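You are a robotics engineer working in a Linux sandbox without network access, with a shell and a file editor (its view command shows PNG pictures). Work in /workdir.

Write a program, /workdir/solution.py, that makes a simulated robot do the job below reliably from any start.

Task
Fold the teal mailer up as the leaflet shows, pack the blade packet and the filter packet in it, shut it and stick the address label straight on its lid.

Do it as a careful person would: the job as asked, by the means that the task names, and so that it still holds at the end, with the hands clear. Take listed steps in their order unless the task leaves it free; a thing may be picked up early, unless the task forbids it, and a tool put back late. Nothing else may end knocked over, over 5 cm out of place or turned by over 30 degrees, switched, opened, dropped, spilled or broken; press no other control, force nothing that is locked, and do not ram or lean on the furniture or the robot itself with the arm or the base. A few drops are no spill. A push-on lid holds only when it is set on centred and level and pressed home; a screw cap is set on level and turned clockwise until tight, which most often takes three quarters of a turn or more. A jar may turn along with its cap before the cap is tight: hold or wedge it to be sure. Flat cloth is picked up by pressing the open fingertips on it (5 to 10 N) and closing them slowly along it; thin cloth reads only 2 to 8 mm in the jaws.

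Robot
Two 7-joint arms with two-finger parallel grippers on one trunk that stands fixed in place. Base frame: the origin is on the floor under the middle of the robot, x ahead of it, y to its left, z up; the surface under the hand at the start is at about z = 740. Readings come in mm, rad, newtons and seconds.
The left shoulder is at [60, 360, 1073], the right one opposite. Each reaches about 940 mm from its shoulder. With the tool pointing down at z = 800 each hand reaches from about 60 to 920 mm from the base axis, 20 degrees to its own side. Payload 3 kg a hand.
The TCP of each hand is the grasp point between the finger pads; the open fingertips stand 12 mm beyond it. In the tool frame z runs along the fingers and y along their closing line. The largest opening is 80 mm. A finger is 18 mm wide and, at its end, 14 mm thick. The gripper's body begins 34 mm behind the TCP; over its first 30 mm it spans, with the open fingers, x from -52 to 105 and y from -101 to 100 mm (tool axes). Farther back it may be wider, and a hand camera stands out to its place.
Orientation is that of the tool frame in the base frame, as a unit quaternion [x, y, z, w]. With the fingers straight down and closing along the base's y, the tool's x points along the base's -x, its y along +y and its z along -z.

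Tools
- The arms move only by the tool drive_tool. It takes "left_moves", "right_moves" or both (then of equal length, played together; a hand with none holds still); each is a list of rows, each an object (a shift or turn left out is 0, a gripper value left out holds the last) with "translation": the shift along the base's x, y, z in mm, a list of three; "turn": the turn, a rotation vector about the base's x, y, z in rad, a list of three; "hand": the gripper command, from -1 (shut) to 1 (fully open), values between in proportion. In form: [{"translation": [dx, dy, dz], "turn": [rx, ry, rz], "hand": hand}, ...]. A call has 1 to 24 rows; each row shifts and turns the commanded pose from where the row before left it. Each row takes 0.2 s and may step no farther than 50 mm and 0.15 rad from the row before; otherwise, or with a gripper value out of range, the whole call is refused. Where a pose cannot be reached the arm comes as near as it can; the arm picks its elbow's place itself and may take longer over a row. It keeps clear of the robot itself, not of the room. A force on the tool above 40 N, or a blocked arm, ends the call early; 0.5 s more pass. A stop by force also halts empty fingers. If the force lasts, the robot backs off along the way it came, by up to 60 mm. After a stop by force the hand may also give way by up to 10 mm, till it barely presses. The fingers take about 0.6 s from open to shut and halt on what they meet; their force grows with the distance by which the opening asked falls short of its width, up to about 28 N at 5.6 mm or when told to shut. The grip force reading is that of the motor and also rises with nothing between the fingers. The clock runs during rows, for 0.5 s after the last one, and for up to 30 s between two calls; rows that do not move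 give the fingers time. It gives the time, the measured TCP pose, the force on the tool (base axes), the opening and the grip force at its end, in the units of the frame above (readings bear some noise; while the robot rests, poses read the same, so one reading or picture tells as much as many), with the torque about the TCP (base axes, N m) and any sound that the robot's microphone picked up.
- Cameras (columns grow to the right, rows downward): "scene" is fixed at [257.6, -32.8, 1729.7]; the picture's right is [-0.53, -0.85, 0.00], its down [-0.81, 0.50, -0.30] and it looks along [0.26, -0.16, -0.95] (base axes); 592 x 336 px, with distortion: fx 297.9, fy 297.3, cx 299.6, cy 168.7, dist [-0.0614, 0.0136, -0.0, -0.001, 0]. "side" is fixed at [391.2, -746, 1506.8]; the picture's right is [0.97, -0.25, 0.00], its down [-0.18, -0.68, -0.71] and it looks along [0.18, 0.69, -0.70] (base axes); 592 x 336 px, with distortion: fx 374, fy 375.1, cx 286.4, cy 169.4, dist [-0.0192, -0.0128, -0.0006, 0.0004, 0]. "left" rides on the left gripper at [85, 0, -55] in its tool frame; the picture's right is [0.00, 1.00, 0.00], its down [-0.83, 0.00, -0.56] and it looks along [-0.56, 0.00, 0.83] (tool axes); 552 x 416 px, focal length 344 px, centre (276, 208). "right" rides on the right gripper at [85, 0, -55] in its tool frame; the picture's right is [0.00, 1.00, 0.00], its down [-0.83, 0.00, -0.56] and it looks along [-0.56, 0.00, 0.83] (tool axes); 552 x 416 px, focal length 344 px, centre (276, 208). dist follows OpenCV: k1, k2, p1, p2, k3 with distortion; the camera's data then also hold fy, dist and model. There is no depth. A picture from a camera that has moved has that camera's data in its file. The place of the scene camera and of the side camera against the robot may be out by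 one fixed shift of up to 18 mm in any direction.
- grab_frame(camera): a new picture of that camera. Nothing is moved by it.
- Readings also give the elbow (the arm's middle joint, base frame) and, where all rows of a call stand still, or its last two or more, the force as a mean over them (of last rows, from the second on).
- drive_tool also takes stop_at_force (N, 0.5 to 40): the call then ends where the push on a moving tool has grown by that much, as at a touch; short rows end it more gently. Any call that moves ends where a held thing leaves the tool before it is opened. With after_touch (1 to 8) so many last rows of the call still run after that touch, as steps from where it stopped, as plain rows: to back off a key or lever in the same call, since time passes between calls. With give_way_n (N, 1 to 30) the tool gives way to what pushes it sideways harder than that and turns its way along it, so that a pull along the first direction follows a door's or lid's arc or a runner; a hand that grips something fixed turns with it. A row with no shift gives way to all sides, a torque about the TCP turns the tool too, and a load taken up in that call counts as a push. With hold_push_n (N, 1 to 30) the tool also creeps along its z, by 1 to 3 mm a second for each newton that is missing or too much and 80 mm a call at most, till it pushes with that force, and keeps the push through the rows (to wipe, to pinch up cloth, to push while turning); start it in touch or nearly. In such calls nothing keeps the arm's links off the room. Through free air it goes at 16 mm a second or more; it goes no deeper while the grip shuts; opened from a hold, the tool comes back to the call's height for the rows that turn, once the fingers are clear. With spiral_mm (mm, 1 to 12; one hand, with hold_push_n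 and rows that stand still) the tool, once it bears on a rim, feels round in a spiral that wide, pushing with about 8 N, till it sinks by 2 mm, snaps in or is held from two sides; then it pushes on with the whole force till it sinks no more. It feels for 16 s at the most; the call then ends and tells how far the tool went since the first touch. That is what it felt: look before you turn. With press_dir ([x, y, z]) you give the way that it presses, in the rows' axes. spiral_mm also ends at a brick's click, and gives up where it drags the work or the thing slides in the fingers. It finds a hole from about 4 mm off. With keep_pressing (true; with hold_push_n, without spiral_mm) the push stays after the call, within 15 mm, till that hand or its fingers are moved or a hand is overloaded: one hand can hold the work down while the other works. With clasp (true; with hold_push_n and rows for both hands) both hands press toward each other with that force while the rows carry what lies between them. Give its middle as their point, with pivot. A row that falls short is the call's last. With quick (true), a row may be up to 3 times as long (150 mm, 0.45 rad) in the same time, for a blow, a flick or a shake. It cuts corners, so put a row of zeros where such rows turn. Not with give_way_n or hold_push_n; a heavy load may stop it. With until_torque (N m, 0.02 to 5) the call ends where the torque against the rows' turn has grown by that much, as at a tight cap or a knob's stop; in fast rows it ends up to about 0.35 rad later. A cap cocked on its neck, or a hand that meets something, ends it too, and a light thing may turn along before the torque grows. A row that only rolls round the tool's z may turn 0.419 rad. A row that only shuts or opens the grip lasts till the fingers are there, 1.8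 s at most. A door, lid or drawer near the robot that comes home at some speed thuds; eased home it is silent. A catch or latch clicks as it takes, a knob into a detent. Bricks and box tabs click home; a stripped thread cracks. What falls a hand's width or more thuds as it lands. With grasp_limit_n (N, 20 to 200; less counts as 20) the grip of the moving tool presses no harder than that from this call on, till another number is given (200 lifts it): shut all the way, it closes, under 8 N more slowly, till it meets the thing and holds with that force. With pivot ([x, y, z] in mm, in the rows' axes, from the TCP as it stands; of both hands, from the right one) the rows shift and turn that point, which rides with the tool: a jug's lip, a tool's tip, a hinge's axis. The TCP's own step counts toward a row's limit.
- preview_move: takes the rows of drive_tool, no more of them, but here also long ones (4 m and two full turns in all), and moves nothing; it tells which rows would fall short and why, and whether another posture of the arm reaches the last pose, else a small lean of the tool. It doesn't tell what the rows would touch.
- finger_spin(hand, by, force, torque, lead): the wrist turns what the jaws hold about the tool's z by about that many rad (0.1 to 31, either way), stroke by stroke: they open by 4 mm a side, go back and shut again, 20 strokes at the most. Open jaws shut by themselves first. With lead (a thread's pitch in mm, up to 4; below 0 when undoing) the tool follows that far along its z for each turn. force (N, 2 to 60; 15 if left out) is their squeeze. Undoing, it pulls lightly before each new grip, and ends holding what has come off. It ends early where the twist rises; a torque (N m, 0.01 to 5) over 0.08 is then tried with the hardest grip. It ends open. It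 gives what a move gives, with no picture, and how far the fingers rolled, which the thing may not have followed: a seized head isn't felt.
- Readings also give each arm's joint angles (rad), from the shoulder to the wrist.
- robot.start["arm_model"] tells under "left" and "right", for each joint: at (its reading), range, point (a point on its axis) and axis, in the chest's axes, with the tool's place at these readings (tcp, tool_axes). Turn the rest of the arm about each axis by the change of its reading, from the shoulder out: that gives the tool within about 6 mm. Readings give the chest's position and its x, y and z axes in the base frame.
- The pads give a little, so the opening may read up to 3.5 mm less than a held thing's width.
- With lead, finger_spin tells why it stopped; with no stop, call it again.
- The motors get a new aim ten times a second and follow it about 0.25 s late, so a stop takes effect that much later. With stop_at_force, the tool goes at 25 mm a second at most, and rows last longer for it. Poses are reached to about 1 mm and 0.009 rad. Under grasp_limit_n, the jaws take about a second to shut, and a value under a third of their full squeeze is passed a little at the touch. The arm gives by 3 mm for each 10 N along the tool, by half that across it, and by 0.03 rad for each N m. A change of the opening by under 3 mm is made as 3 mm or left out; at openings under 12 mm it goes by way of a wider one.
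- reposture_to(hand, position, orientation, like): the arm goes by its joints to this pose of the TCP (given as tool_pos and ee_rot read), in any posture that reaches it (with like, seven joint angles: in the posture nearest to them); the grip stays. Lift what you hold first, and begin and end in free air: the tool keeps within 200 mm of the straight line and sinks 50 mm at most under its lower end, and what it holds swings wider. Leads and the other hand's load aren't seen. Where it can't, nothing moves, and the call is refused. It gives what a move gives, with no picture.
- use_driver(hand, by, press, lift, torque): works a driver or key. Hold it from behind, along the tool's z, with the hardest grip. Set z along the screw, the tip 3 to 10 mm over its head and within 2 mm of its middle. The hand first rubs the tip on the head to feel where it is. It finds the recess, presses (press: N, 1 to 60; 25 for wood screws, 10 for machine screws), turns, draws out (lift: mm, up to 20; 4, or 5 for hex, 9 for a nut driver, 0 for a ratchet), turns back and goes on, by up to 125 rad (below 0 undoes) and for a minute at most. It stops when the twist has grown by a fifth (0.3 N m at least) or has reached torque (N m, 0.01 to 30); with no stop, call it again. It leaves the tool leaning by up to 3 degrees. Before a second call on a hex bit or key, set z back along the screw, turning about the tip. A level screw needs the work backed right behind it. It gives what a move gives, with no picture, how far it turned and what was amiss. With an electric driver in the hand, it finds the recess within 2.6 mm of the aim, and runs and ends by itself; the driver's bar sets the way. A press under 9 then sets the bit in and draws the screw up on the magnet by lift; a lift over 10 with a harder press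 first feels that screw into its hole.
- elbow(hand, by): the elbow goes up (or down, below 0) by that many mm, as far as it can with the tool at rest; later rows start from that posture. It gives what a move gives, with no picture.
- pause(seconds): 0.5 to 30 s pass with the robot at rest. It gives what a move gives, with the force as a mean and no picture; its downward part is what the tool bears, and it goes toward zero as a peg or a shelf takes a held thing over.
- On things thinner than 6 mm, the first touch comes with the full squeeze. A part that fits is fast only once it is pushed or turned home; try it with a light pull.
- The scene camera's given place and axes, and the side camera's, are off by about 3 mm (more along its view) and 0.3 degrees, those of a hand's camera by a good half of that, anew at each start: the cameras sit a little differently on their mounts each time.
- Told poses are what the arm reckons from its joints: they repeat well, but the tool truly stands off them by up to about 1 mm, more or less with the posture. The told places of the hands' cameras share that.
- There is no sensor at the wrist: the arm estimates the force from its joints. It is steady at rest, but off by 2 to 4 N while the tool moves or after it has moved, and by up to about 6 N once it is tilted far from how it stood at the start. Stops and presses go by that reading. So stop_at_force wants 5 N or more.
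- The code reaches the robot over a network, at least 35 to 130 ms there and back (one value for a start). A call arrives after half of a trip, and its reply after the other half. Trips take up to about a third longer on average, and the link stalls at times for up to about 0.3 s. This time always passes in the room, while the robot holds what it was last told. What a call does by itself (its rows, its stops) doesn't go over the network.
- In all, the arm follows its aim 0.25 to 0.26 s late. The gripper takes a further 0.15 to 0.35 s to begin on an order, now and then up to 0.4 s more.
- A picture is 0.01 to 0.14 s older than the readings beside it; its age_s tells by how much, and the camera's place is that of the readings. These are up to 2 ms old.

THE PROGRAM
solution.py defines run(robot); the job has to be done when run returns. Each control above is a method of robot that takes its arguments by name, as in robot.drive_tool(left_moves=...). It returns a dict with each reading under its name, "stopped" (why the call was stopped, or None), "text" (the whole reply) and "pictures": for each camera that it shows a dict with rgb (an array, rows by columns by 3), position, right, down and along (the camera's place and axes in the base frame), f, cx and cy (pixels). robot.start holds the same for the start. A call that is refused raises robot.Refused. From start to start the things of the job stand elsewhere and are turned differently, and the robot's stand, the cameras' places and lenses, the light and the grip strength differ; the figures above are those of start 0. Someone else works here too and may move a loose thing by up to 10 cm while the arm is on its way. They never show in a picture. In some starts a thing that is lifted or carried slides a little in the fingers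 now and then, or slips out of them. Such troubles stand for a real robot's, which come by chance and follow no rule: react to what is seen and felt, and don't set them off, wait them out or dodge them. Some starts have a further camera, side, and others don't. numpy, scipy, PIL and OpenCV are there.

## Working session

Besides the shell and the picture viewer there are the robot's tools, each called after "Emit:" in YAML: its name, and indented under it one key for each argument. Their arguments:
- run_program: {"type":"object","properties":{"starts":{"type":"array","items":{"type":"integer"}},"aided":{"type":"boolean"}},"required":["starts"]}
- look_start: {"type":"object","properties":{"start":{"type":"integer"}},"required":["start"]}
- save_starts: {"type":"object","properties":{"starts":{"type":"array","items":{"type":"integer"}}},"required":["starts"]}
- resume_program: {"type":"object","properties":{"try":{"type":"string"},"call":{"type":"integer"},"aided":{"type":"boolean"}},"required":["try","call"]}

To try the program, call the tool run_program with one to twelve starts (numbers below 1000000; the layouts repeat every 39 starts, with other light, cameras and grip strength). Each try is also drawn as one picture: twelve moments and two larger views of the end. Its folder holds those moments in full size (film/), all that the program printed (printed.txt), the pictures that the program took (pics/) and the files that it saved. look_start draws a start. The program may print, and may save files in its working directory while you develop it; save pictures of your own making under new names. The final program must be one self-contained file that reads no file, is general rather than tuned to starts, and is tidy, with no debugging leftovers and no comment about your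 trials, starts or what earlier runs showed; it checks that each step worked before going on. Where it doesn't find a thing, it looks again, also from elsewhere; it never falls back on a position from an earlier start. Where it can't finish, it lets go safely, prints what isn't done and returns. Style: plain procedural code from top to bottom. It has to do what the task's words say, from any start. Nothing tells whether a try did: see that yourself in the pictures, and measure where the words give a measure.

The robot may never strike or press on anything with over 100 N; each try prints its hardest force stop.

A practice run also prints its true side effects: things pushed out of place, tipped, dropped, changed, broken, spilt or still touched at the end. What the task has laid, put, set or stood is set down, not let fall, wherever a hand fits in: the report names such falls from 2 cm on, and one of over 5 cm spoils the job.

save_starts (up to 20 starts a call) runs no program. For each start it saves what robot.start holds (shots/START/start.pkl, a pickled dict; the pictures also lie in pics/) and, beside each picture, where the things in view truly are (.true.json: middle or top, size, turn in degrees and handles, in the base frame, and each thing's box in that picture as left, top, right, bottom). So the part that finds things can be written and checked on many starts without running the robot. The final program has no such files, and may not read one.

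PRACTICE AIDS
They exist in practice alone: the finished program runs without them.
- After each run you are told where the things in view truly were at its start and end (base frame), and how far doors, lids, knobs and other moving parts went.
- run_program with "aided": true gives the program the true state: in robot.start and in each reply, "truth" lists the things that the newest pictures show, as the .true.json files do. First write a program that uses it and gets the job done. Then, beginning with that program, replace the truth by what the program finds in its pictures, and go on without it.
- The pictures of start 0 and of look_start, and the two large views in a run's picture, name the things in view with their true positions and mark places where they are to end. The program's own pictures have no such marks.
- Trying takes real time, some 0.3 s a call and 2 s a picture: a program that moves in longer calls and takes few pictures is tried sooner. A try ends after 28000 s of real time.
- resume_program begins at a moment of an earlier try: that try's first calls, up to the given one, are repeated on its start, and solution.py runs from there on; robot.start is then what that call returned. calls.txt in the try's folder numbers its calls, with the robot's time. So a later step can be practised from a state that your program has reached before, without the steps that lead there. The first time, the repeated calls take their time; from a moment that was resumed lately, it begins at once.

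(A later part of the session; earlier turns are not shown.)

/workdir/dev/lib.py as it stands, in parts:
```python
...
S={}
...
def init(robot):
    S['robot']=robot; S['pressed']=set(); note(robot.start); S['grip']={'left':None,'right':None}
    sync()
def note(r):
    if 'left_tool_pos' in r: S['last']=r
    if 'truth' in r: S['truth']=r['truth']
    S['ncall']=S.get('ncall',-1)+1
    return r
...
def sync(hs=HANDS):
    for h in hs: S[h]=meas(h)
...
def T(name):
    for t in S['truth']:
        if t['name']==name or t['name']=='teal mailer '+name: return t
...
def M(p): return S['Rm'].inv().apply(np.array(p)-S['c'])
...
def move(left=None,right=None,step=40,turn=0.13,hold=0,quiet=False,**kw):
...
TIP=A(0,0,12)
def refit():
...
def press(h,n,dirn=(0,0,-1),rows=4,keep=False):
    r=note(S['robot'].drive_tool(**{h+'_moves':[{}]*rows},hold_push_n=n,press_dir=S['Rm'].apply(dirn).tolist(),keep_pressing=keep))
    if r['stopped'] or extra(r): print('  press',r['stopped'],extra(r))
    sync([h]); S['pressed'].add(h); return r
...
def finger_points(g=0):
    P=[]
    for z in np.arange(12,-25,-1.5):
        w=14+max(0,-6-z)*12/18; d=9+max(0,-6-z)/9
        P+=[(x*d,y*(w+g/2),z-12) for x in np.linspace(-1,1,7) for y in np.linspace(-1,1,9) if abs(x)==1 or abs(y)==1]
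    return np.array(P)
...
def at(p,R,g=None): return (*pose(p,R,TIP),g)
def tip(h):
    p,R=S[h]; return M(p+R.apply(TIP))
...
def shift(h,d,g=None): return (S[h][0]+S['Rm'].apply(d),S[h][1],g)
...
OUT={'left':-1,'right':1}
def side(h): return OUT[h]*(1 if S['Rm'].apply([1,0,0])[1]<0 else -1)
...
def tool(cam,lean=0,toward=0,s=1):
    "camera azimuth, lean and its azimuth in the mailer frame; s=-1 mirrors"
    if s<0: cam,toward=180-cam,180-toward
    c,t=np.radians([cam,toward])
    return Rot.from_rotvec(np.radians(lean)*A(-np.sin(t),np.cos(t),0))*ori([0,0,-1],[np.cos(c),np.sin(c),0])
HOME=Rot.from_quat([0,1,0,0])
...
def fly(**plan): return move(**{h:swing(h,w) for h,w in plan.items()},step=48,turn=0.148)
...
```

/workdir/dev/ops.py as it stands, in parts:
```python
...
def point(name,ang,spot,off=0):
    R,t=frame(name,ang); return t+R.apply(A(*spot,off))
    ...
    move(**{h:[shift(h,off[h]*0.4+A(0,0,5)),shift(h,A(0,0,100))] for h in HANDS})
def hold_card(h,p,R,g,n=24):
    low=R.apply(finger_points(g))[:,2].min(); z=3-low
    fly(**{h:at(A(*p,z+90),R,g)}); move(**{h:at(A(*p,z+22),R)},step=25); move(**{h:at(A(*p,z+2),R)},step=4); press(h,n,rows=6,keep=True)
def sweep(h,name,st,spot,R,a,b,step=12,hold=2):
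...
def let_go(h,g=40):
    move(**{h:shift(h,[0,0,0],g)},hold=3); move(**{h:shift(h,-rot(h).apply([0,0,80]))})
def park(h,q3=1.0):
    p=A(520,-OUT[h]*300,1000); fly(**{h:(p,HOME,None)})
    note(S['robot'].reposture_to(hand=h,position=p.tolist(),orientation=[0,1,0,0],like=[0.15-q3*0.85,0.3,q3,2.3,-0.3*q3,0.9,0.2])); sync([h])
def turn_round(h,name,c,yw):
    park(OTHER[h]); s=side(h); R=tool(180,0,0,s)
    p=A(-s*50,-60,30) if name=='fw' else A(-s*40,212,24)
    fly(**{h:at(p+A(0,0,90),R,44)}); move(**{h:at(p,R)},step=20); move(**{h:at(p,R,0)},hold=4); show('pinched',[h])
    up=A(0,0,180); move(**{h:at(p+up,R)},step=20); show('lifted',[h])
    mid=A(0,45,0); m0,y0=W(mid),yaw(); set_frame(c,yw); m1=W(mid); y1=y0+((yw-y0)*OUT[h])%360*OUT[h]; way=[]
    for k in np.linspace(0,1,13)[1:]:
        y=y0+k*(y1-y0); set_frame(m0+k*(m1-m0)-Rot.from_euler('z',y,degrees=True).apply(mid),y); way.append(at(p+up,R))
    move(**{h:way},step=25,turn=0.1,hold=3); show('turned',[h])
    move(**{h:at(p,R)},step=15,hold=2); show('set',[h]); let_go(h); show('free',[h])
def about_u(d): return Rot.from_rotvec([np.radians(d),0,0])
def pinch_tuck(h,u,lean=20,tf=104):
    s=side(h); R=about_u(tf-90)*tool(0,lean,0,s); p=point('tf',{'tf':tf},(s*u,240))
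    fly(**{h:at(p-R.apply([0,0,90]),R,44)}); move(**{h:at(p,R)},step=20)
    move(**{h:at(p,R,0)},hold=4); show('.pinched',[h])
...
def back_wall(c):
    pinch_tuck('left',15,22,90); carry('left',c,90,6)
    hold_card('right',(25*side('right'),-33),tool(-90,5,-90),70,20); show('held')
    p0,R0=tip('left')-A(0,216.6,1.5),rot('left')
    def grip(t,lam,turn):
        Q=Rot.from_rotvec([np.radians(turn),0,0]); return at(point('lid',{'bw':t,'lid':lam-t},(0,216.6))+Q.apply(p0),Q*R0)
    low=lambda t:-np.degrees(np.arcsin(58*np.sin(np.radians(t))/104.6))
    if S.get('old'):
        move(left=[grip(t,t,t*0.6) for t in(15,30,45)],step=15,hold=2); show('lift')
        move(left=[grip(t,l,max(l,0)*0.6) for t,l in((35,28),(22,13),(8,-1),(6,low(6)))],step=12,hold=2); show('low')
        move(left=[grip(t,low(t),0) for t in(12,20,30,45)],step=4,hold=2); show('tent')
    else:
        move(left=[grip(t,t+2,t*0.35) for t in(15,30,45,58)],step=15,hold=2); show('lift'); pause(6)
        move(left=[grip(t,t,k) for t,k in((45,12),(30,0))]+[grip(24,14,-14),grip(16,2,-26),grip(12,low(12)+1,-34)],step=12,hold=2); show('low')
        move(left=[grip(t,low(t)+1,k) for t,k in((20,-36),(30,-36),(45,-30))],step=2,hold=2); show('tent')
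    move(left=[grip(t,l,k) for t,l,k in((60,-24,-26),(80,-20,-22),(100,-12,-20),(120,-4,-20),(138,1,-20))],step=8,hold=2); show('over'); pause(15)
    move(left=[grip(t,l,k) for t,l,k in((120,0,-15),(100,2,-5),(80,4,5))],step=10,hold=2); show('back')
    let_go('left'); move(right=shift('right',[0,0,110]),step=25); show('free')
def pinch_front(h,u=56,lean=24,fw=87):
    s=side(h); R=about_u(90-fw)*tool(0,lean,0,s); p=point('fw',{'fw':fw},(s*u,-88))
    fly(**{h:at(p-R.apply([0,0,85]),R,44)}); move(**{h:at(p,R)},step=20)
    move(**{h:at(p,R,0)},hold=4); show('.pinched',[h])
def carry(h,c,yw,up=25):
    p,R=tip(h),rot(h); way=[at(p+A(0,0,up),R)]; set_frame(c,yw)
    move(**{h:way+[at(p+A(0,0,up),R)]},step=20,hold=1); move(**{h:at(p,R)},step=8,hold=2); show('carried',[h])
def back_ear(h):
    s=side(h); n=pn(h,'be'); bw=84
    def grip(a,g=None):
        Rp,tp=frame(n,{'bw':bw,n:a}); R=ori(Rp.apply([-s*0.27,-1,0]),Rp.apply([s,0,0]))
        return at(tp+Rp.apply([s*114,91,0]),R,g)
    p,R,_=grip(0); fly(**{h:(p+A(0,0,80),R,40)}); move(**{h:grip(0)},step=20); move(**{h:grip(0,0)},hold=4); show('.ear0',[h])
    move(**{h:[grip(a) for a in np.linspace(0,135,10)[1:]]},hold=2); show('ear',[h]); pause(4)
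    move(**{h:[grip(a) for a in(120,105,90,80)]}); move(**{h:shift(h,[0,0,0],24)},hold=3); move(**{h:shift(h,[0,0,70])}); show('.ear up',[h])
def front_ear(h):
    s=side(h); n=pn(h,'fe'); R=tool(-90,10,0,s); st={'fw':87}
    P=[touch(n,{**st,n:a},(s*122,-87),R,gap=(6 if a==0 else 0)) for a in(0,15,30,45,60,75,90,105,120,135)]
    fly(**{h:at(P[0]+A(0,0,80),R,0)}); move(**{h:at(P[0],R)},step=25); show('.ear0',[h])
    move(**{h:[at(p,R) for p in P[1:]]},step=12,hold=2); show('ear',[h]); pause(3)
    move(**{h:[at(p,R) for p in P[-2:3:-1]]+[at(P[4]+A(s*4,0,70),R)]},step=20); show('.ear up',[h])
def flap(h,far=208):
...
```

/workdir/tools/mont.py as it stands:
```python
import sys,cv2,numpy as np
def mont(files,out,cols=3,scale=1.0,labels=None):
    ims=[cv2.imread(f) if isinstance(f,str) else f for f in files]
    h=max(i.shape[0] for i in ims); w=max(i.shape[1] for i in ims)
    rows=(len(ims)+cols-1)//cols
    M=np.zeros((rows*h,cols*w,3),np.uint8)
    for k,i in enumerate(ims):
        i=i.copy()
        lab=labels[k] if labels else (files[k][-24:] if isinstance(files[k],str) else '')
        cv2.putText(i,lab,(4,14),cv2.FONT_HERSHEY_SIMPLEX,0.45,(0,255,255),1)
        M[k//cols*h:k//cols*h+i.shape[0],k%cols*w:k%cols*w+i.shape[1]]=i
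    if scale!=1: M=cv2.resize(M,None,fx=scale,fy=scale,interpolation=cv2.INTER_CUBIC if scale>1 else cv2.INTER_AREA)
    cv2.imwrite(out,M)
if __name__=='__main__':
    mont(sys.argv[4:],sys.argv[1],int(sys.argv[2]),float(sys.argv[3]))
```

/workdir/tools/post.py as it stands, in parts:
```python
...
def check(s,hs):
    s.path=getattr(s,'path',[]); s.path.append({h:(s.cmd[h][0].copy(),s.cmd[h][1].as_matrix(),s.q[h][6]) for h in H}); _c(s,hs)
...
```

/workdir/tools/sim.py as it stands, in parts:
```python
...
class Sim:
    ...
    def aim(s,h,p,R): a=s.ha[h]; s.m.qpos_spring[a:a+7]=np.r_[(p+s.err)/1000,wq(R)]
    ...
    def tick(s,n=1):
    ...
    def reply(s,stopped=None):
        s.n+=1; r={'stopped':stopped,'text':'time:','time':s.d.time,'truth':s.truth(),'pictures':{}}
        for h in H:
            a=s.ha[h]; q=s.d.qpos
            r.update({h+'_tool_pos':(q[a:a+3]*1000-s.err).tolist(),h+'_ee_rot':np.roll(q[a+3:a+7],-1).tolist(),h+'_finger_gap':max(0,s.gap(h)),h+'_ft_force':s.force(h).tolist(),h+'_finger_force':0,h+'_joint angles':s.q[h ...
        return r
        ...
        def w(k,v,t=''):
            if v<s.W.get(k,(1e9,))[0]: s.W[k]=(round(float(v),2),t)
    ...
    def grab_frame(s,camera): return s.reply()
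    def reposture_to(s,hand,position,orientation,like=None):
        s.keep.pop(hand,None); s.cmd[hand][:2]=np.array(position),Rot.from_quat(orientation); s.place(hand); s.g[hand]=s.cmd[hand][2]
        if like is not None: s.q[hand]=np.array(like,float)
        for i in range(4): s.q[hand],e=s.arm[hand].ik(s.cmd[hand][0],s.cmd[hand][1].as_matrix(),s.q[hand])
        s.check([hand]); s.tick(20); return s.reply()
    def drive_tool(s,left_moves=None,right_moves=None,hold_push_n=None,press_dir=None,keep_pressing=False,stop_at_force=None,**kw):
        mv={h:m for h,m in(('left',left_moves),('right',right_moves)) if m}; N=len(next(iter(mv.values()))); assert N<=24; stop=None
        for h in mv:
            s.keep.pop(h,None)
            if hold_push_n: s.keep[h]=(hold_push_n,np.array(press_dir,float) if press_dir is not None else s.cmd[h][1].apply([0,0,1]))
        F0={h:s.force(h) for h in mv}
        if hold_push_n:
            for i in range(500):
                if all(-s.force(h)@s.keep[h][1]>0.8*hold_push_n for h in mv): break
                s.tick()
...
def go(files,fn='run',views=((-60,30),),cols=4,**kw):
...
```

```bash
cd /workdir; python - <<'E'
s=open('tools/sim.py').read()
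a=s.index("    def reposture_to"); b=s.index("    def drive_tool")
s=s[:a]+'''    def reposture_to(s,hand,position,orientation,like=None):
        s.keep.pop(hand,None); a=s.arm[hand]; q0=s.q[hand].copy(); p=np.array(position); Rt=Rot.from_quat(orientation).as_matrix()
        like=q0 if like is None else np.array(like,float); q=like.copy()
        for i in range(150):
            t,R,P,A=a.fk(q); e=np.r_[(p-t)/300,Rot.from_matrix(Rt@R.T).as_rotvec()]; J=np.r_[np.cross(A,t-P).T/300,A.T]; Ji=J.T@np.linalg.inv(J@J.T+1e-4*np.eye(6))
            dq=Ji@e+(np.eye(7)-Ji@J)@(like-q)*(0.3 if i<130 else 0); q=np.clip(q+dq*min(1,0.3/np.abs(dq).max()),a.lim[:,0]+.02,a.lim[:,1]-.02)
        if np.abs(e).max()>0.01: print('   reposture failed',hand,q.round(1))
        n=int(np.abs(q-q0).max()/0.1)+2; low=1e9
        for k in np.linspace(0,1,n)[1:]:
            s.q[hand]=q0+k*(q-q0); t,R,_,_=a.fk(s.q[hand]); p0,R0=s.cmd[hand][:2]; v=(Rot.from_matrix(R)*R0.inv()).as_rotvec(); low=min(low,t[2])
            for j in range(1,11): s.aim(hand,p0+(t-p0)*j/10,Rot.from_rotvec(v*j/10)*R0); s.tick()
            s.cmd[hand][:2]=t,Rot.from_matrix(R); s.check([hand])
        s.cmd[hand][:2]=p,Rot.from_quat(orientation); s.aim(hand,*s.cmd[hand][:2]); s.tick(50); return s.reply()
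'''+s[b:]
open('tools/sim.py','w').write(s)
s=open('dev/ops.py').read()
a=s.index("def park"); b=s.index("def turn_round")
s=s[:a]+'''def repose(h,w,like):
    note(S['robot'].reposture_to(hand=h,position=w[0].tolist(),orientation=w[1].as_quat().tolist(),like=like)); sync([h])
def park(h): repose(h,(A(520,-OUT[h]*300,1000),HOME),[-1.0,-0.3,1.1,2.4,0.4,0.9,-0.1])
def rise(h,z=200):
    if tip(h)[2]<z-20: move(**{h:shift(h,[0,0,z-tip(h)[2]])},step=48)
def arrive(h,p,R,g,like,out=60):
    rise(h); repose(h,at(A(p[0]+side(h)*out,p[1],200),R),like); move(**{h:at(p,R,g)},step=48)
'''+s[b:]
s=s.replace('''def pinch_tuck(h,u,lean=20,tf=104):
    s=side(h); R=about_u(tf-90)*tool(0,lean,0,s); p=point('tf',{'tf':tf},(s*u,240))
    fly(**{h:at(p-R.apply([0,0,90]),R,44)});''','''def pinch_tuck(h,u,lean=20,tf=104,like=[-0.6,0.5,1.0,2.4,-0.3,0.4,-1.0]):
    s=side(h); R=about_u(tf-90)*tool(0,lean,0,s); p=point('tf',{'tf':tf},(s*u,240))
    arrive(h,p-R.apply([0,0,90]),R,44,like);''')
s=s.replace("pinch_tuck('left',15,22,90)","pinch_tuck('left',15,22,90,[-0.8,0.7,1.3,2.4,-1.2,0.3,0.0])")
s=s.replace('''def hold_card(h,p,R,g,n=24):
    low=R.apply(finger_points(g))[:,2].min(); z=3-low
    fly(**{h:at(A(*p,z+90),R,g)});''','''def hold_card(h,p,R,g,n=24,like=None):
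    low=R.apply(finger_points(g))[:,2].min(); z=3-low
    arrive(h,A(*p,z+90),R,g,like) if like else fly(**{h:at(A(*p,z+90),R,g)})
   ''')
s=s.replace("tool(-90,5,-90),70,20)","tool(-90,5,-90),70,20,[-0.6,0.7,1.1,2.0,-0.8,1.0,-2.3])")
s=s.replace("    fly(**{h:at(p-R.apply([0,0,85]),R,44)}); move(**{h:at(p,R)},step=20)\n","    arrive(h,p-R.apply([0,0,85]),R,44,[-0.7,0.6,1.1,2.1,-0.2,0.7,-1.3]); move(**{h:at(p,R)},step=20)\n")
s=s.replace("p,R,_=grip(0); fly(**{h:(p+A(0,0,80),R,40)});","p,R,_=grip(0); arrive(h,M(p+R.apply(TIP))+A(0,0,80),S['Rm'].inv()*R,40,[-0.7,0.3,0.9,2.4,0,0.5,-1.2]);")
open('dev/ops.py','w').write(s)
E
cat > /tmp/t.py <<'E'
import sys; sys.path.insert(0,'/workdir/tools')
from post import *
def f(G,rb):
    globals().update({k:v for k,v in G.items() if k not in('PAN','H','P')})
    S['q']=1
    init(rb); refit(); park('left'); park('right'); back_wall((570,-60)); refit(); rise('left'); park('left'); pinch_front('right'); press('right',10,keep=True)
    back_ear('left'); front_ear('left'); flap('left'); let_go('right'); refit(); rise('right'); park('right'); pinch_front('left'); carry('left',(570,0),90);press('left',10,keep=True);back_ear('right')
rb=go(['dev/lib.py','dev/ops.py'],fn=f,c=(703,-60),yaw=90,rest={'fw':80,'tf':102,'llw':93,'rlw':93},views=((170,10),),cols=4)
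E
cat > /tmp/flt <<'E'
#!/bin/bash
sed 's/F\[[^]]*\]//g; s/| [lr] tip\[[^]]*\] *g[0-9.]*//g; s/[LR]f[+-]\/[a-z]*:[0-9]* //g; s/F\/[lr]:[0-9]* //g' | grep -v '^ *$' | cut -c1-200
E
chmod +x /tmp/flt; python /tmp/t.py | /tmp/flt
```

```text
9.7 .pinched  q[-0.3  1.   0.9  2.1 -1.2  0.4 -0.2] [-1.  -0.3  1.1  2.4  0.4  0.9 -0.2] | box[0, 0, 2] y90.0 t0 | fw=80 llw=93 rlw=93 tf=90
13.1 carried  q[-0.2  0.8  0.8  2.3 -1.6  0.2  0.4] [-1.  -0.3  1.1  2.4  0.4  0.9 -0.2] | box[0, 0, 2] y90.0 t0 | fw=80 llw=93 rlw=93 tf=90
21.6 held   q[-0.2  0.8  0.8  2.3 -1.6  0.2  0.4] [-0.3  1.   0.8  1.8 -0.9  0.9 -2.2] | box[0, 0, 2] y90.0 t0 | fw=80 llw=93 rlw=93 tf=90
25.1 lift   q[-0.6  1.   1.4  2.2 -0.7  0.8 -0.4] [-0.3  1.   0.8  1.8 -0.9  0.9 -2.2] | box[0, 0, 2] y90.0 t0 | bw=55 fw=80 llw=93 lid=5 rlw=93 tf=50
        !arms=(48.0, 'l7.12/l5.1')
30.0 low   q[-0.1  0.7  0.9  2.5 -2.4  0.7  1.2] [-0.3  1.   0.8  1.8 -0.9  0.9 -2.2] | box[0, 0, 2] y90.0 t0 | bw=6 fw=80 llw=93 lid=-9 rlw=93 tf=59
        !arms=(48.0, 'l7.12/l5.1')
33.9 tent   q[-0.2  0.8  0.9  2.4 -2.4  0.7  1.1] [-0.3  1.   0.8  1.8 -0.9  0.9 -2.2] | box[0, -1, 2] y89.9 t0 | bw=42 fw=80 llw=93 lid=-64 rlw=93 tf=82
37.6 over   q[-0.2  0.8  0.9  2.2 -2.   0.3  0.6] [-0.3  1.   0.8  1.8 -0.9  0.9 -2.2] | box[0, -1, 2] y89.9 t0 | bw=132 fw=80 lbe=-4 llw=93 lid=-134 rbe=-4 rlw=93 tf=73
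40.3 back   q[-0.5  0.9  1.1  2.3 -1.1  0.4 -0.1] [-0.3  1.   0.8  1.8 -0.9  0.9 -2.2] | box[0, -1, 2] y89.9 t0 | bw=79 fw=80 llw=93 lid=-74 rlw=93 tf=91
        !arms=(59.0, 'l7.12/l5.1')
44.0 free   q[-0.7  0.8  1.4  2.4 -0.9  0.6 -0.3] [-0.4  0.8  1.   1.9 -0.8  1.  -2.2] | box[0, -1, 2] y89.9 t0 | bw=74 fw=80 llw=93 lid=-84 rlw=93 tf=102
        !arms=(59.0, 'l7.12/l5.1')
52.9 .pinched  q[-1.  -0.3  1.1  2.4  0.4  0.9 -0.2] [-0.4  0.9  0.8  2.  -0.3  0.5 -1.2] | box[0, 0, 2] y89.9 t0 | bw=74 fw=87 llw=93 lid=-84 rlw=93 tf=102
60.1 .ear0  q[ 0.   0.6  0.5  2.3 -0.4  0.1 -0.8] [-0.4  0.9  0.8  2.  -0.3  0.5 -1.2] | box[0, 0, 2] y89.8 t0 | bw=84 fw=87 llw=93 lid=-84 rlw=93 tf=102
66.9 ear  q[-0.1  0.9  0.9  1.8 -0.9  1.1 -2.7] [-0.4  0.9  0.8  2.  -0.3  0.5 -1.2] | box[1, 1, 2] y89.8 t0 | bw=84 fw=86 llw=93 lid=-84 rbe=135 rlw=93 tf=102
        !arms=(39.0, 'l6.9/l5.1')
72.4 .ear up  q[-0.3  0.7  0.9  2.  -0.6  0.9 -2. ] [-0.4  0.9  0.8  2.  -0.3  0.5 -1.2] | box[0, 1, 2] y90.1 t0 | bw=74 fw=87 llw=93 lid=-84 rbe=79 rlw=93 tf=102
        !arms=(46.0, 'l6.10/l5.1')
74.8 .ear0  q[-0.3  1.   0.8  1.8 -0.8  0.7 -2.3] [-0.4  0.9  0.8  2.  -0.3  0.5 -1.2] | box[0, 1, 2] y90.1 t0 | bw=74 fw=87 llw=93 lid=-84 rbe=79 rlw=93 tf=102
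77.9 ear  q[-0.2  0.9  0.8  1.9 -0.8  0.6 -2.1] [-0.4  0.9  0.8  2.  -0.3  0.5 -1.2] | box[0, 1, 2] y90.4 t0 | bw=74 fw=87 llw=93 lid=-84 rbe=79 rfe=136 rlw=93 tf=102
80.8 .ear up  q[-0.4  0.8  0.9  2.  -0.7  0.7 -2.3] [-0.4  0.9  0.8  2.  -0.3  0.5 -1.2] | box[0, 0, 2] y89.9 t0 | bw=74 fw=87 llw=93 lid=-84 rbe=79 rfe=77 rlw=93 tf=102
85.1 tilt   q[-0.9  1.2  1.   2.2 -0.7  0.3 -2.8] [-0.7  1.   1.   2.  -0.2  0.5 -1.4] | box[-8, -2, 33] y89.7 t13 | bw=73 fw=78 llw=93 lwt=3 lid=-84 rbe=79 rfe=77 riw=3 rlw=93 row=3 rwt=3 tf=102
        Lf+mid/riw:10 
88.9 .down   q[-0.9  1.2  1.   2.2 -0.7  0.3 -2.8] [-0.4  0.9  0.8  2.  -0.3  0.4 -1.2] | box[-1, 0, 2] y90.4 t0 | bw=74 fw=87 llw=93 lid=-84 rbe=79 rfe=78 riw=6 rlw=93 row=27 rwt=6 tf=102
        Lf+mid/riw:6 
91.8 raised   q[-0.3  0.7  0.9  2.  -0.7  0.8 -2.1] [-0.4  0.9  0.8  2.  -0.3  0.4 -1.2] | box[-1, 0, 2] y90.4 t0 | bw=73 fw=87 llw=93 lid=-84 rbe=89 rfe=89 riw=4 rlw=93 row=87 rwt=5 tf=102
94.1 over   q[-0.2  0.8  0.8  1.9 -0.8  0.8 -2.1] [-0.4  0.9  0.8  2.  -0.3  0.4 -1.2] | box[-1, 0, 2] y90.3 t0 | bw=75 fw=87 llw=93 lid=-84 rbe=95 rfe=90 riw=20 rlw=93 row=90 rwt=63 tf=102
96.4 down   q[-0.1  0.9  0.7  1.9 -0.8  0.7 -2.1] [-0.4  0.9  0.8  2.  -0.3  0.4 -1.2] | box[-1, 0, 2] y90.1 t0 | bw=75 fw=87 llw=93 lid=-84 rbe=89 rfe=90 riw=100 rlw=93 row=89 rwt=59 tf=102
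97.9 .a  q[-0.1  0.9  0.7  1.9 -0.9  0.7 -2. ] [-0.4  0.9  0.8  2.  -0.3  0.4 -1.2] | box[0, 0, 2] y90.1 t0 | bw=76 fw=87 llw=93 lid=-84 rbe=89 rfe=90 riw=104 rlw=93 row=89 rwt=58 tf=102
99.2 .b  q[-0.1  0.9  0.7  1.9 -0.9  0.7 -2. ] [-0.4  0.9  0.8  2.  -0.3  0.4 -1.2] | box[0, 0, 2] y90.0 t0 | bw=77 fw=87 llw=93 lid=-84 rbe=90 rfe=90 riw=111 rlw=93 row=89 rwt=59 tf=102
   click r
100.5 .c  q[-0.1  0.9  0.7  1.9 -0.9  0.7 -2.1] [-0.4  0.9  0.8  2.  -0.3  0.4 -1.2] | box[-1, 0, 2] y90.0 t0 | bw=80 fw=87 llw=93 lid=-84 rbe=90 rfe=90 riw=91 rlw=93 row=90 rwt=90 tf=102
103.7 .d  q[-0.1  0.9  0.7  1.9 -0.9  0.7 -2. ] [-0.4  0.9  0.8  2.  -0.3  0.4 -1.2] | box[-1, 0, 2] y90.0 t0 | bw=83 fw=87 llw=93 lid=-84 rbe=90 rfe=90 riw=90 rlw=93 row=90 rwt=90 tf=102
        Lbody/rwt:16 
106.4 .e  q[-0.1  0.9  0.7  1.9 -0.9  0.7 -2. ] [-0.4  0.9  0.8  2.  -0.3  0.4 -1.2] | box[-1, 0, 1] y90.0 t0 | bw=83 fw=87 llw=93 lid=-84 rbe=90 rfe=90 riw=90 rlw=93 row=90 rwt=90 tf=102
        Lbody/rwt:20 
109.0 shut  q[-0.1  0.9  0.7  1.9 -0.9  0.7 -2. ] [-0.4  0.9  0.8  2.  -0.3  0.4 -1.2] | box[-1, 0, 1] y90.0 t0 | bw=83 fw=87 llw=93 lid=-84 rbe=90 rfe=90 riw=90 rlw=93 row=90 rwt=90 tf=102
        Lbody/rwt:25 
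111.2 off   q[-0.2  0.7  0.8  1.9 -0.7  0.8 -2.1] [-0.4  0.9  0.8  2.  -0.3  0.4 -1.2] | box[-1, 0, 2] y90.0 t0 | bw=83 fw=87 llw=93 lid=-84 rbe=90 rfe=90 riw=90 rlw=93 row=90 rwt=90 tf=102
        Lbody/rwt:16 
122.9 .pinched  q[-0.2  1.   0.7  1.8 -0.3  0.5 -1. ] [-1.  -0.3  1.1  2.4  0.4  0.9 -0.2] | box[0, 0, 2] y90.1 t0 | bw=83 fw=87 llw=93 lid=-84 rbe=90 rfe=90 riw=90 rlw=93 row=90 rwt=90 tf=102
126.5 carried  q[-0.3  0.9  0.7  1.9 -0.3  0.5 -1.1] [-1.  -0.3  1.1  2.4  0.4  0.9 -0.2] | box[0, 0, 2] y90.0 t0 | bw=83 fw=87 llw=93 lid=-84 rbe=90 rfe=90 riw=90 rlw=93 row=90 rwt=90 tf=102
134.0 .ear0  q[-0.3  0.9  0.7  1.9 -0.3  0.5 -1.1] [-0.1  0.5  0.5  2.5 -0.1  0.1 -1.1] | box[0, 0, 2] y90.1 t0 | bw=83 fw=87 llw=93 lid=-84 rbe=90 rfe=90 riw=90 rlw=93 row=90 rwt=90 tf=102
140.8 ear  q[-0.3  0.9  0.7  1.9 -0.3  0.5 -1.1] [-0.2  0.8  0.8  2.  -0.8  0.9 -2.8] | box[0, 1, 2] y90.1 t0 | bw=84 fw=86 lbe=135 llw=93 lid=-84 rbe=90 rfe=90 riw=90 rlw=93 row=90 rwt=90 tf=102
        !arms=(50.0, 'l5.1/l6.10')
146.3 .ear up  q[-0.3  0.9  0.7  1.9 -0.3  0.5 -1.1] [-0.4  0.6  0.9  2.1 -0.5  0.8 -2.2] | box[0, 1, 2] y89.8 t0 | bw=83 fw=87 lbe=79 llw=93 lid=-84 rbe=90 rfe=90 riw=90 rlw=93 row=90 rwt=90 tf=102
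        !arms=(57.0, 'l5.1/l6.10')
calls 87 time 146 cpu 30
```

```bash
cd /workdir; ls; ls dev tools runs; cat dev/lib.py
```

```text
__pycache__
dev
out
pics
runs
shots
solution.py
start0
tools
dev:
a.py
b.py
c.py
d.py
e1.py
e2.py
e3.py
e4.py
e5.py
lib.py
ops.py

runs:
003_start31
004_start31
005_start31
006_start31
007_start31
008_start31
009_start31
010_start31
011_start31
012_start31
013_start31
014_start31
015_start31
016_start31
017_start31
018_start31
019_start31
020_start31
021_start31
022_start31
023_start31
024_start31
025_start31
026_start31
027_start31
028_start31

tools:
dry.py
geo.py
geom.py
kin.py
mk
mont.py
post.py
rect.py
sim.py
summ.py
top.py
import numpy as np, cv2, json, os
from scipy.spatial.transform import Rotation as Rot, Slerp
S={}
HANDS=('left','right')
def A(*x): return np.array(x,float)
def unit(v): v=np.array(v,float); return v/np.linalg.norm(v)
def init(robot):
    S['robot']=robot; S['pressed']=set(); note(robot.start); S['grip']={'left':None,'right':None}
    sync()
def note(r):
    if 'left_tool_pos' in r: S['last']=r
    if 'truth' in r: S['truth']=r['truth']
    S['ncall']=S.get('ncall',-1)+1
    return r
def meas(h):
    r=S['last']; return np.array(r[h+'_tool_pos'],float),Rot.from_quat(r[h+'_ee_rot'])
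def sync(hs=HANDS):
    for h in hs: S[h]=meas(h)
def force(h): return np.array(S['last'][h+'_ft_force'])
def T(name):
    for t in S['truth']:
        if t['name']==name or t['name']=='teal mailer '+name: return t
def angles():
    return ' '.join('%s=%.0f'%(''.join(w[0] for w in t['name'].split()[2:]) if t['name']!='teal mailer lid' else 'lid',t['now']) for t in sorted(S['truth'],key=lambda t:t['name']) if 'now' in t and 'mailer' in t['name'] and abs(t['now'])>2.5)
def set_frame(c,yaw):
    S['c']=A(c[0],c[1],740); S['Rm']=Rot.from_euler('z',yaw,degrees=True)
def W(p): return S['c']+S['Rm'].apply(p)
def M(p): return S['Rm'].inv().apply(np.array(p)-S['c'])
def ori(z,x):
    "tool orientation in the mailer frame from approach z and rough x"
    z=unit(z); x=np.array(x,float); x=unit(x-z*(x@z))
    return Rot.from_matrix(np.c_[x,np.cross(z,x),z])
def pose(p,R,tip=(0,0,0)):
    "base-frame TCP pose that puts the tool point tip at mailer point p"
    Rw=S['Rm']*R
    return W(p)-Rw.apply(tip),Rw
def rows_for(h,wps,ns):
    p,R=S[h]; rows=[]
    for w,n in zip(wps,ns):
        if w is None: rows+=[{} for _ in range(n)]; continue
        dp=(w[0]-p)/n; dv=(w[1]*R.inv()).as_rotvec()/n
        for i in range(n):
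            row={'translation':dp.tolist(),'turn':dv.tolist()}
            if len(w)>2 and w[2] is not None: row['hand']=float(np.clip(w[2]/40-1,-1,1))
            rows.append(row)
        p,R=w[0],w[1]
    return rows,(p,R)
def move(left=None,right=None,step=40,turn=0.13,hold=0,quiet=False,**kw):
    plan={h:(w if isinstance(w,list) else [w]) for h,w in(('left',left),('right',right)) if w is not None}
    m=max(len(w) for w in plan.values()); ns=[1]*m
    for h,wps in plan.items():
        wps+=[None]*(m-len(wps)); p,R=S[h]
        for i,w in enumerate(wps):
            if w is None: continue
            ns[i]=max(ns[i],int(np.ceil(np.linalg.norm(w[0]-p)/step)),int(np.ceil((w[1]*R.inv()).magnitude()/turn))); p,R=w[0],w[1]
    rows={};end={}
    for h in plan: rows[h],end[h]=rows_for(h,plan[h],ns); rows[h]+=[{}]*hold
    N=sum(ns)+hold
    for k in range(0,N,24):
        r=note(S['robot'].drive_tool(**{h+'_moves':rows[h][k:k+24] for h in plan},**kw))
        if r['stopped'] or 'out of reach' in r['text']: break
    if r['stopped']:
        sync(plan); print('  STOP',r['stopped'][:70]); S['stops']=S.get('stops',0)+1
        if S['stops']>2: show('abort'); raise SystemExit
    elif 'out of reach' in r['text']:
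        sync(plan); print('  REACH',extra(r)); show('abort'); raise SystemExit
    else:
        for h in plan:
            S[h]=end[h]
            if h in S['pressed'] and np.linalg.norm(force(h))<6 and not kw.get('hold_push_n'): S['pressed'].discard(h); sync([h])
    for h in plan:
        e=meas(h)[0]-S[h][0]; a=(meas(h)[1]*S[h][1].inv()).magnitude()
        if np.linalg.norm(e)>4 or a>0.04: print('  SHORT',h,np.round(S['Rm'].inv().apply(e),1),round(a,3),extra(r)) if not quiet else None
    if 'sound' in r['text']: print('  ',extra(r))
    return r
def extra(r):
    return [l for l in r['text'].split('\n') if not l.startswith(('stops so far','stopped in','time:','left_','right_','chest ','left joints allow','right joints allow'))]
def show(tag='',hs=HANDS):
    s=tag
    for h in hs:
        p,R=meas(h); s+=' | %s tip%s F%s g%.1f'%(h[0],np.round(M(p+R.apply([0,0,12])),1).tolist(),np.round(S['Rm'].inv().apply(force(h)),1).tolist(),S['last'][h+'_finger_gap'])
    if S.get('q'): s+=' q'+' '.join(str(np.round(S['last'][h+'_joint angles'],1)) for h in HANDS)
    m=T('teal mailer')
    if m: s+=' | box%s y%s t%s'%(np.round(M(m['centre'])).astype(int).tolist(),m['yaw'],m['tilt'])
    print('%.1f'%S['last']['time'],s,'|',angles())
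    with open('log.jsonl','a') as f: f.write(json.dumps({'tag':tag,'n':S['ncall'],'truth':S.get('truth'),'c':S['c'].tolist(),'Rm':S['Rm'].as_quat().tolist(),**{k:v for k,v in S['last'].items() if k.startswith(('left_','right_'))}})+'\n')
def pic(c):
    return note(S['robot'].grab_frame(camera=c))
def pause(t=0.5): return note(S['robot'].pause(seconds=t))
def lean(deg,az):
    "approach vector of a tool whose body leans deg towards azimuth az"
    d,a=np.radians(deg),np.radians(az); return A(-np.sin(d)*np.cos(a),-np.sin(d)*np.sin(a),-np.cos(d))
TIP=A(0,0,12)
def refit():
    "frame from the truth"
    m=T('teal mailer'); yaw=m['yaw']
    for n,s in(('right outer wall',1),('left outer wall',-1)):
        pass
    a,b=T('right outer wall'),T('left outer wall')
    if a and b:
        d=np.array(a['pivot'])-b['pivot']; yaw=np.degrees(np.arctan2(d[1],d[0]))
    set_frame(m['centre'],yaw)
def ang(n):
    t=T(n); return t['now'] if t else None
def press(h,n,dirn=(0,0,-1),rows=4,keep=False):
    r=note(S['robot'].drive_tool(**{h+'_moves':[{}]*rows},hold_push_n=n,press_dir=S['Rm'].apply(dirn).tolist(),keep_pressing=keep))
    if r['stopped'] or extra(r): print('  press',r['stopped'],extra(r))
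    sync([h]); S['pressed'].add(h); return r
def tipat(p,n,R,g=0):
    "pose with the fingertips' end face centred over p and just touching the plane through p that is pushed along n"
    n=unit(n); k=R.inv().apply(n); h=9*abs(k[0])+(14+g/2)*abs(k[1])
    return pose(np.array(p,float)-n*h,R,TIP)
def rectp(u0,u1,v0,v1): return [(u0,v0),(u1,v0),(u1,v1),(u0,v1)]
PAN={'base':(None,None,None,rectp(-87,87,-53,53)),
 'fw':('base',(0,-54),(-1,0),rectp(-85,85,-112,-55)),
 'bw':('base',(0,54),(1,0),rectp(-85,85,55,111)),
 'lid':('bw',(0,112),(1,0),rectp(-77,77,113,216)),
 'tf':('lid',(0,216.6),(1,0),[(-72,218),(72,218),(72,252),(58,267),(-58,267),(-72,252)])}
for s,n in((1,'r'),(-1,'l')):
    mir=lambda p:[(s*x,y) for x,y in p]
    PAN[n+'fe']=('fw',(s*85,0),(0,-s),mir([(86,-57),(133,-57),(133,-95),(110,-108),(86,-110)]))
    PAN[n+'be']=('bw',(s*85,0),(0,-s),mir([(86,57),(133,57),(133,95),(110,108),(86,110)]))
    PAN[n+'ow']=('base',(s*88.2,0),(0,-s),mir(rectp(89,146,-55,55)))
    PAN[n+'wt']=(n+'ow',(s*146.3,0),(0,-s),mir(rectp(146.3,153.1,-51,51)))
    PAN[n+'iw']=(n+'wt',(s*153.1,0),(0,-s),mir([(154,-51),(208,-47),(208,47),(154,51)]))
    PAN[n+'lw']=('lid',(s*77,0),(0,-s),mir([(78,114),(90,118),(100,124),(112,138),(125,161),(125,195),(78,210)]))
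def frame(name,ang):
    par,pv,ax,_=PAN[name]
    if par is None: return Rot.identity(),A(0,0,1.5)
    R0,t0=frame(par,ang); R=Rot.from_rotvec(np.radians(ang.get(name,0))*A(*ax,0)); p=A(*pv,0)
    return R0*R,t0+R0.apply(p-R.apply(p))
def finger_points(g=0):
    P=[]
    for z in np.arange(12,-25,-1.5):
        w=14+max(0,-6-z)*12/18; d=9+max(0,-6-z)/9
        P+=[(x*d,y*(w+g/2),z-12) for x in np.linspace(-1,1,7) for y in np.linspace(-1,1,9) if abs(x)==1 or abs(y)==1]
    return np.array(P)
def touch(name,ang,spot,R,face=-1,gap=0):
    "fingertip position (mailer frame) that just touches the panel's outer (-1) or inner (+1) face with its centre over spot"
    Rp,tp=frame(name,ang); Q=(Rp.inv()*R).apply(finger_points())+A(*spot,0)
    poly=np.array(PAN[name][3],np.float32)
    on=[cv2.pointPolygonTest(poly,(float(q[0]),float(q[1])),False)>=0 for q in Q]
    return tp+Rp.apply(A(*spot,face*(1.5+gap+(-face*Q[on,2]).max())))
def at(p,R,g=None): return (*pose(p,R,TIP),g)
def tip(h):
    p,R=S[h]; return M(p+R.apply(TIP))
def rot(h): return S['Rm'].inv()*S[h][1]
def shift(h,d,g=None): return (S[h][0]+S['Rm'].apply(d),S[h][1],g)
DOWN=ori([0,0,-1],[0,-1,0])
def hold(h,p,R,n=20,g=None,keep=True):
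    "press on the card under fingertip position p"
    low=R.apply(finger_points(S['last'][h+'_finger_gap'] if g is None else g))[:,2].min()
    move(**{h:at(A(p[0],p[1],3-low+3),R,g)},step=25)
    press(h,n,rows=6,keep=keep)
def drag(h,c,yaw,n=8):
    "slide the pressed blank to centre c, yaw"
    p,R=tip(h),rot(h); set_frame(c,yaw)
    move(**{h:at(p,R)},step=8,turn=0.05,hold_push_n=n,press_dir=[0,0,-1],quiet=True); sync([h])

OUT={'left':-1,'right':1}
def side(h): return OUT[h]*(1 if S['Rm'].apply([1,0,0])[1]<0 else -1)
def yaw(): return S['Rm'].as_euler('zyx',degrees=True)[0]
OTHER={'left':'right','right':'left'}
def tool(cam,lean=0,toward=0,s=1):
    "camera azimuth, lean and its azimuth in the mailer frame; s=-1 mirrors"
    if s<0: cam,toward=180-cam,180-toward
    c,t=np.radians([cam,toward])
    return Rot.from_rotvec(np.radians(lean)*A(-np.sin(t),np.cos(t),0))*ori([0,0,-1],[np.cos(c),np.sin(c),0])
HOME=Rot.from_quat([0,1,0,0])
def split(h,R):
    "swing and twist from the home orientation, the twist within the wrist's range"
    x,y,z,w=(R*HOME.inv()).as_quat(); t=2*np.arctan2(z,w)*OUT[h]; t=((t+2.1)%(2*np.pi)-2.1)*OUT[h]
    return (R*HOME.inv()*Rot.from_rotvec([0,0,-t])).as_rotvec(),t
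def swing(h,w):
    "waypoints to w that turn the wrist the way it can go"
    (p0,R0),(p1,R1)=S[h],w[:2]; (a0,t0),(a1,t1)=split(h,R0),split(h,R1)
    n=int(max(np.linalg.norm(p1-p0)/45,(abs(t1-t0)+np.linalg.norm(a1-a0))/0.14))+1
    return [(p0+k*(p1-p0),Rot.from_rotvec(a0+k*(a1-a0))*Rot.from_rotvec([0,0,t0+k*(t1-t0)])*HOME,w[2]) for k in np.arange(1,n+1)/n]
def fly(**plan): return move(**{h:swing(h,w) for h,w in plan.items()},step=48,turn=0.148)
def turned(h,pivot,rotvec,g=None):
    Q=Rot.from_rotvec(np.radians(rotvec)); return at(A(*pivot)+Q.apply(tip(h)-pivot),Q*rot(h),g)
```

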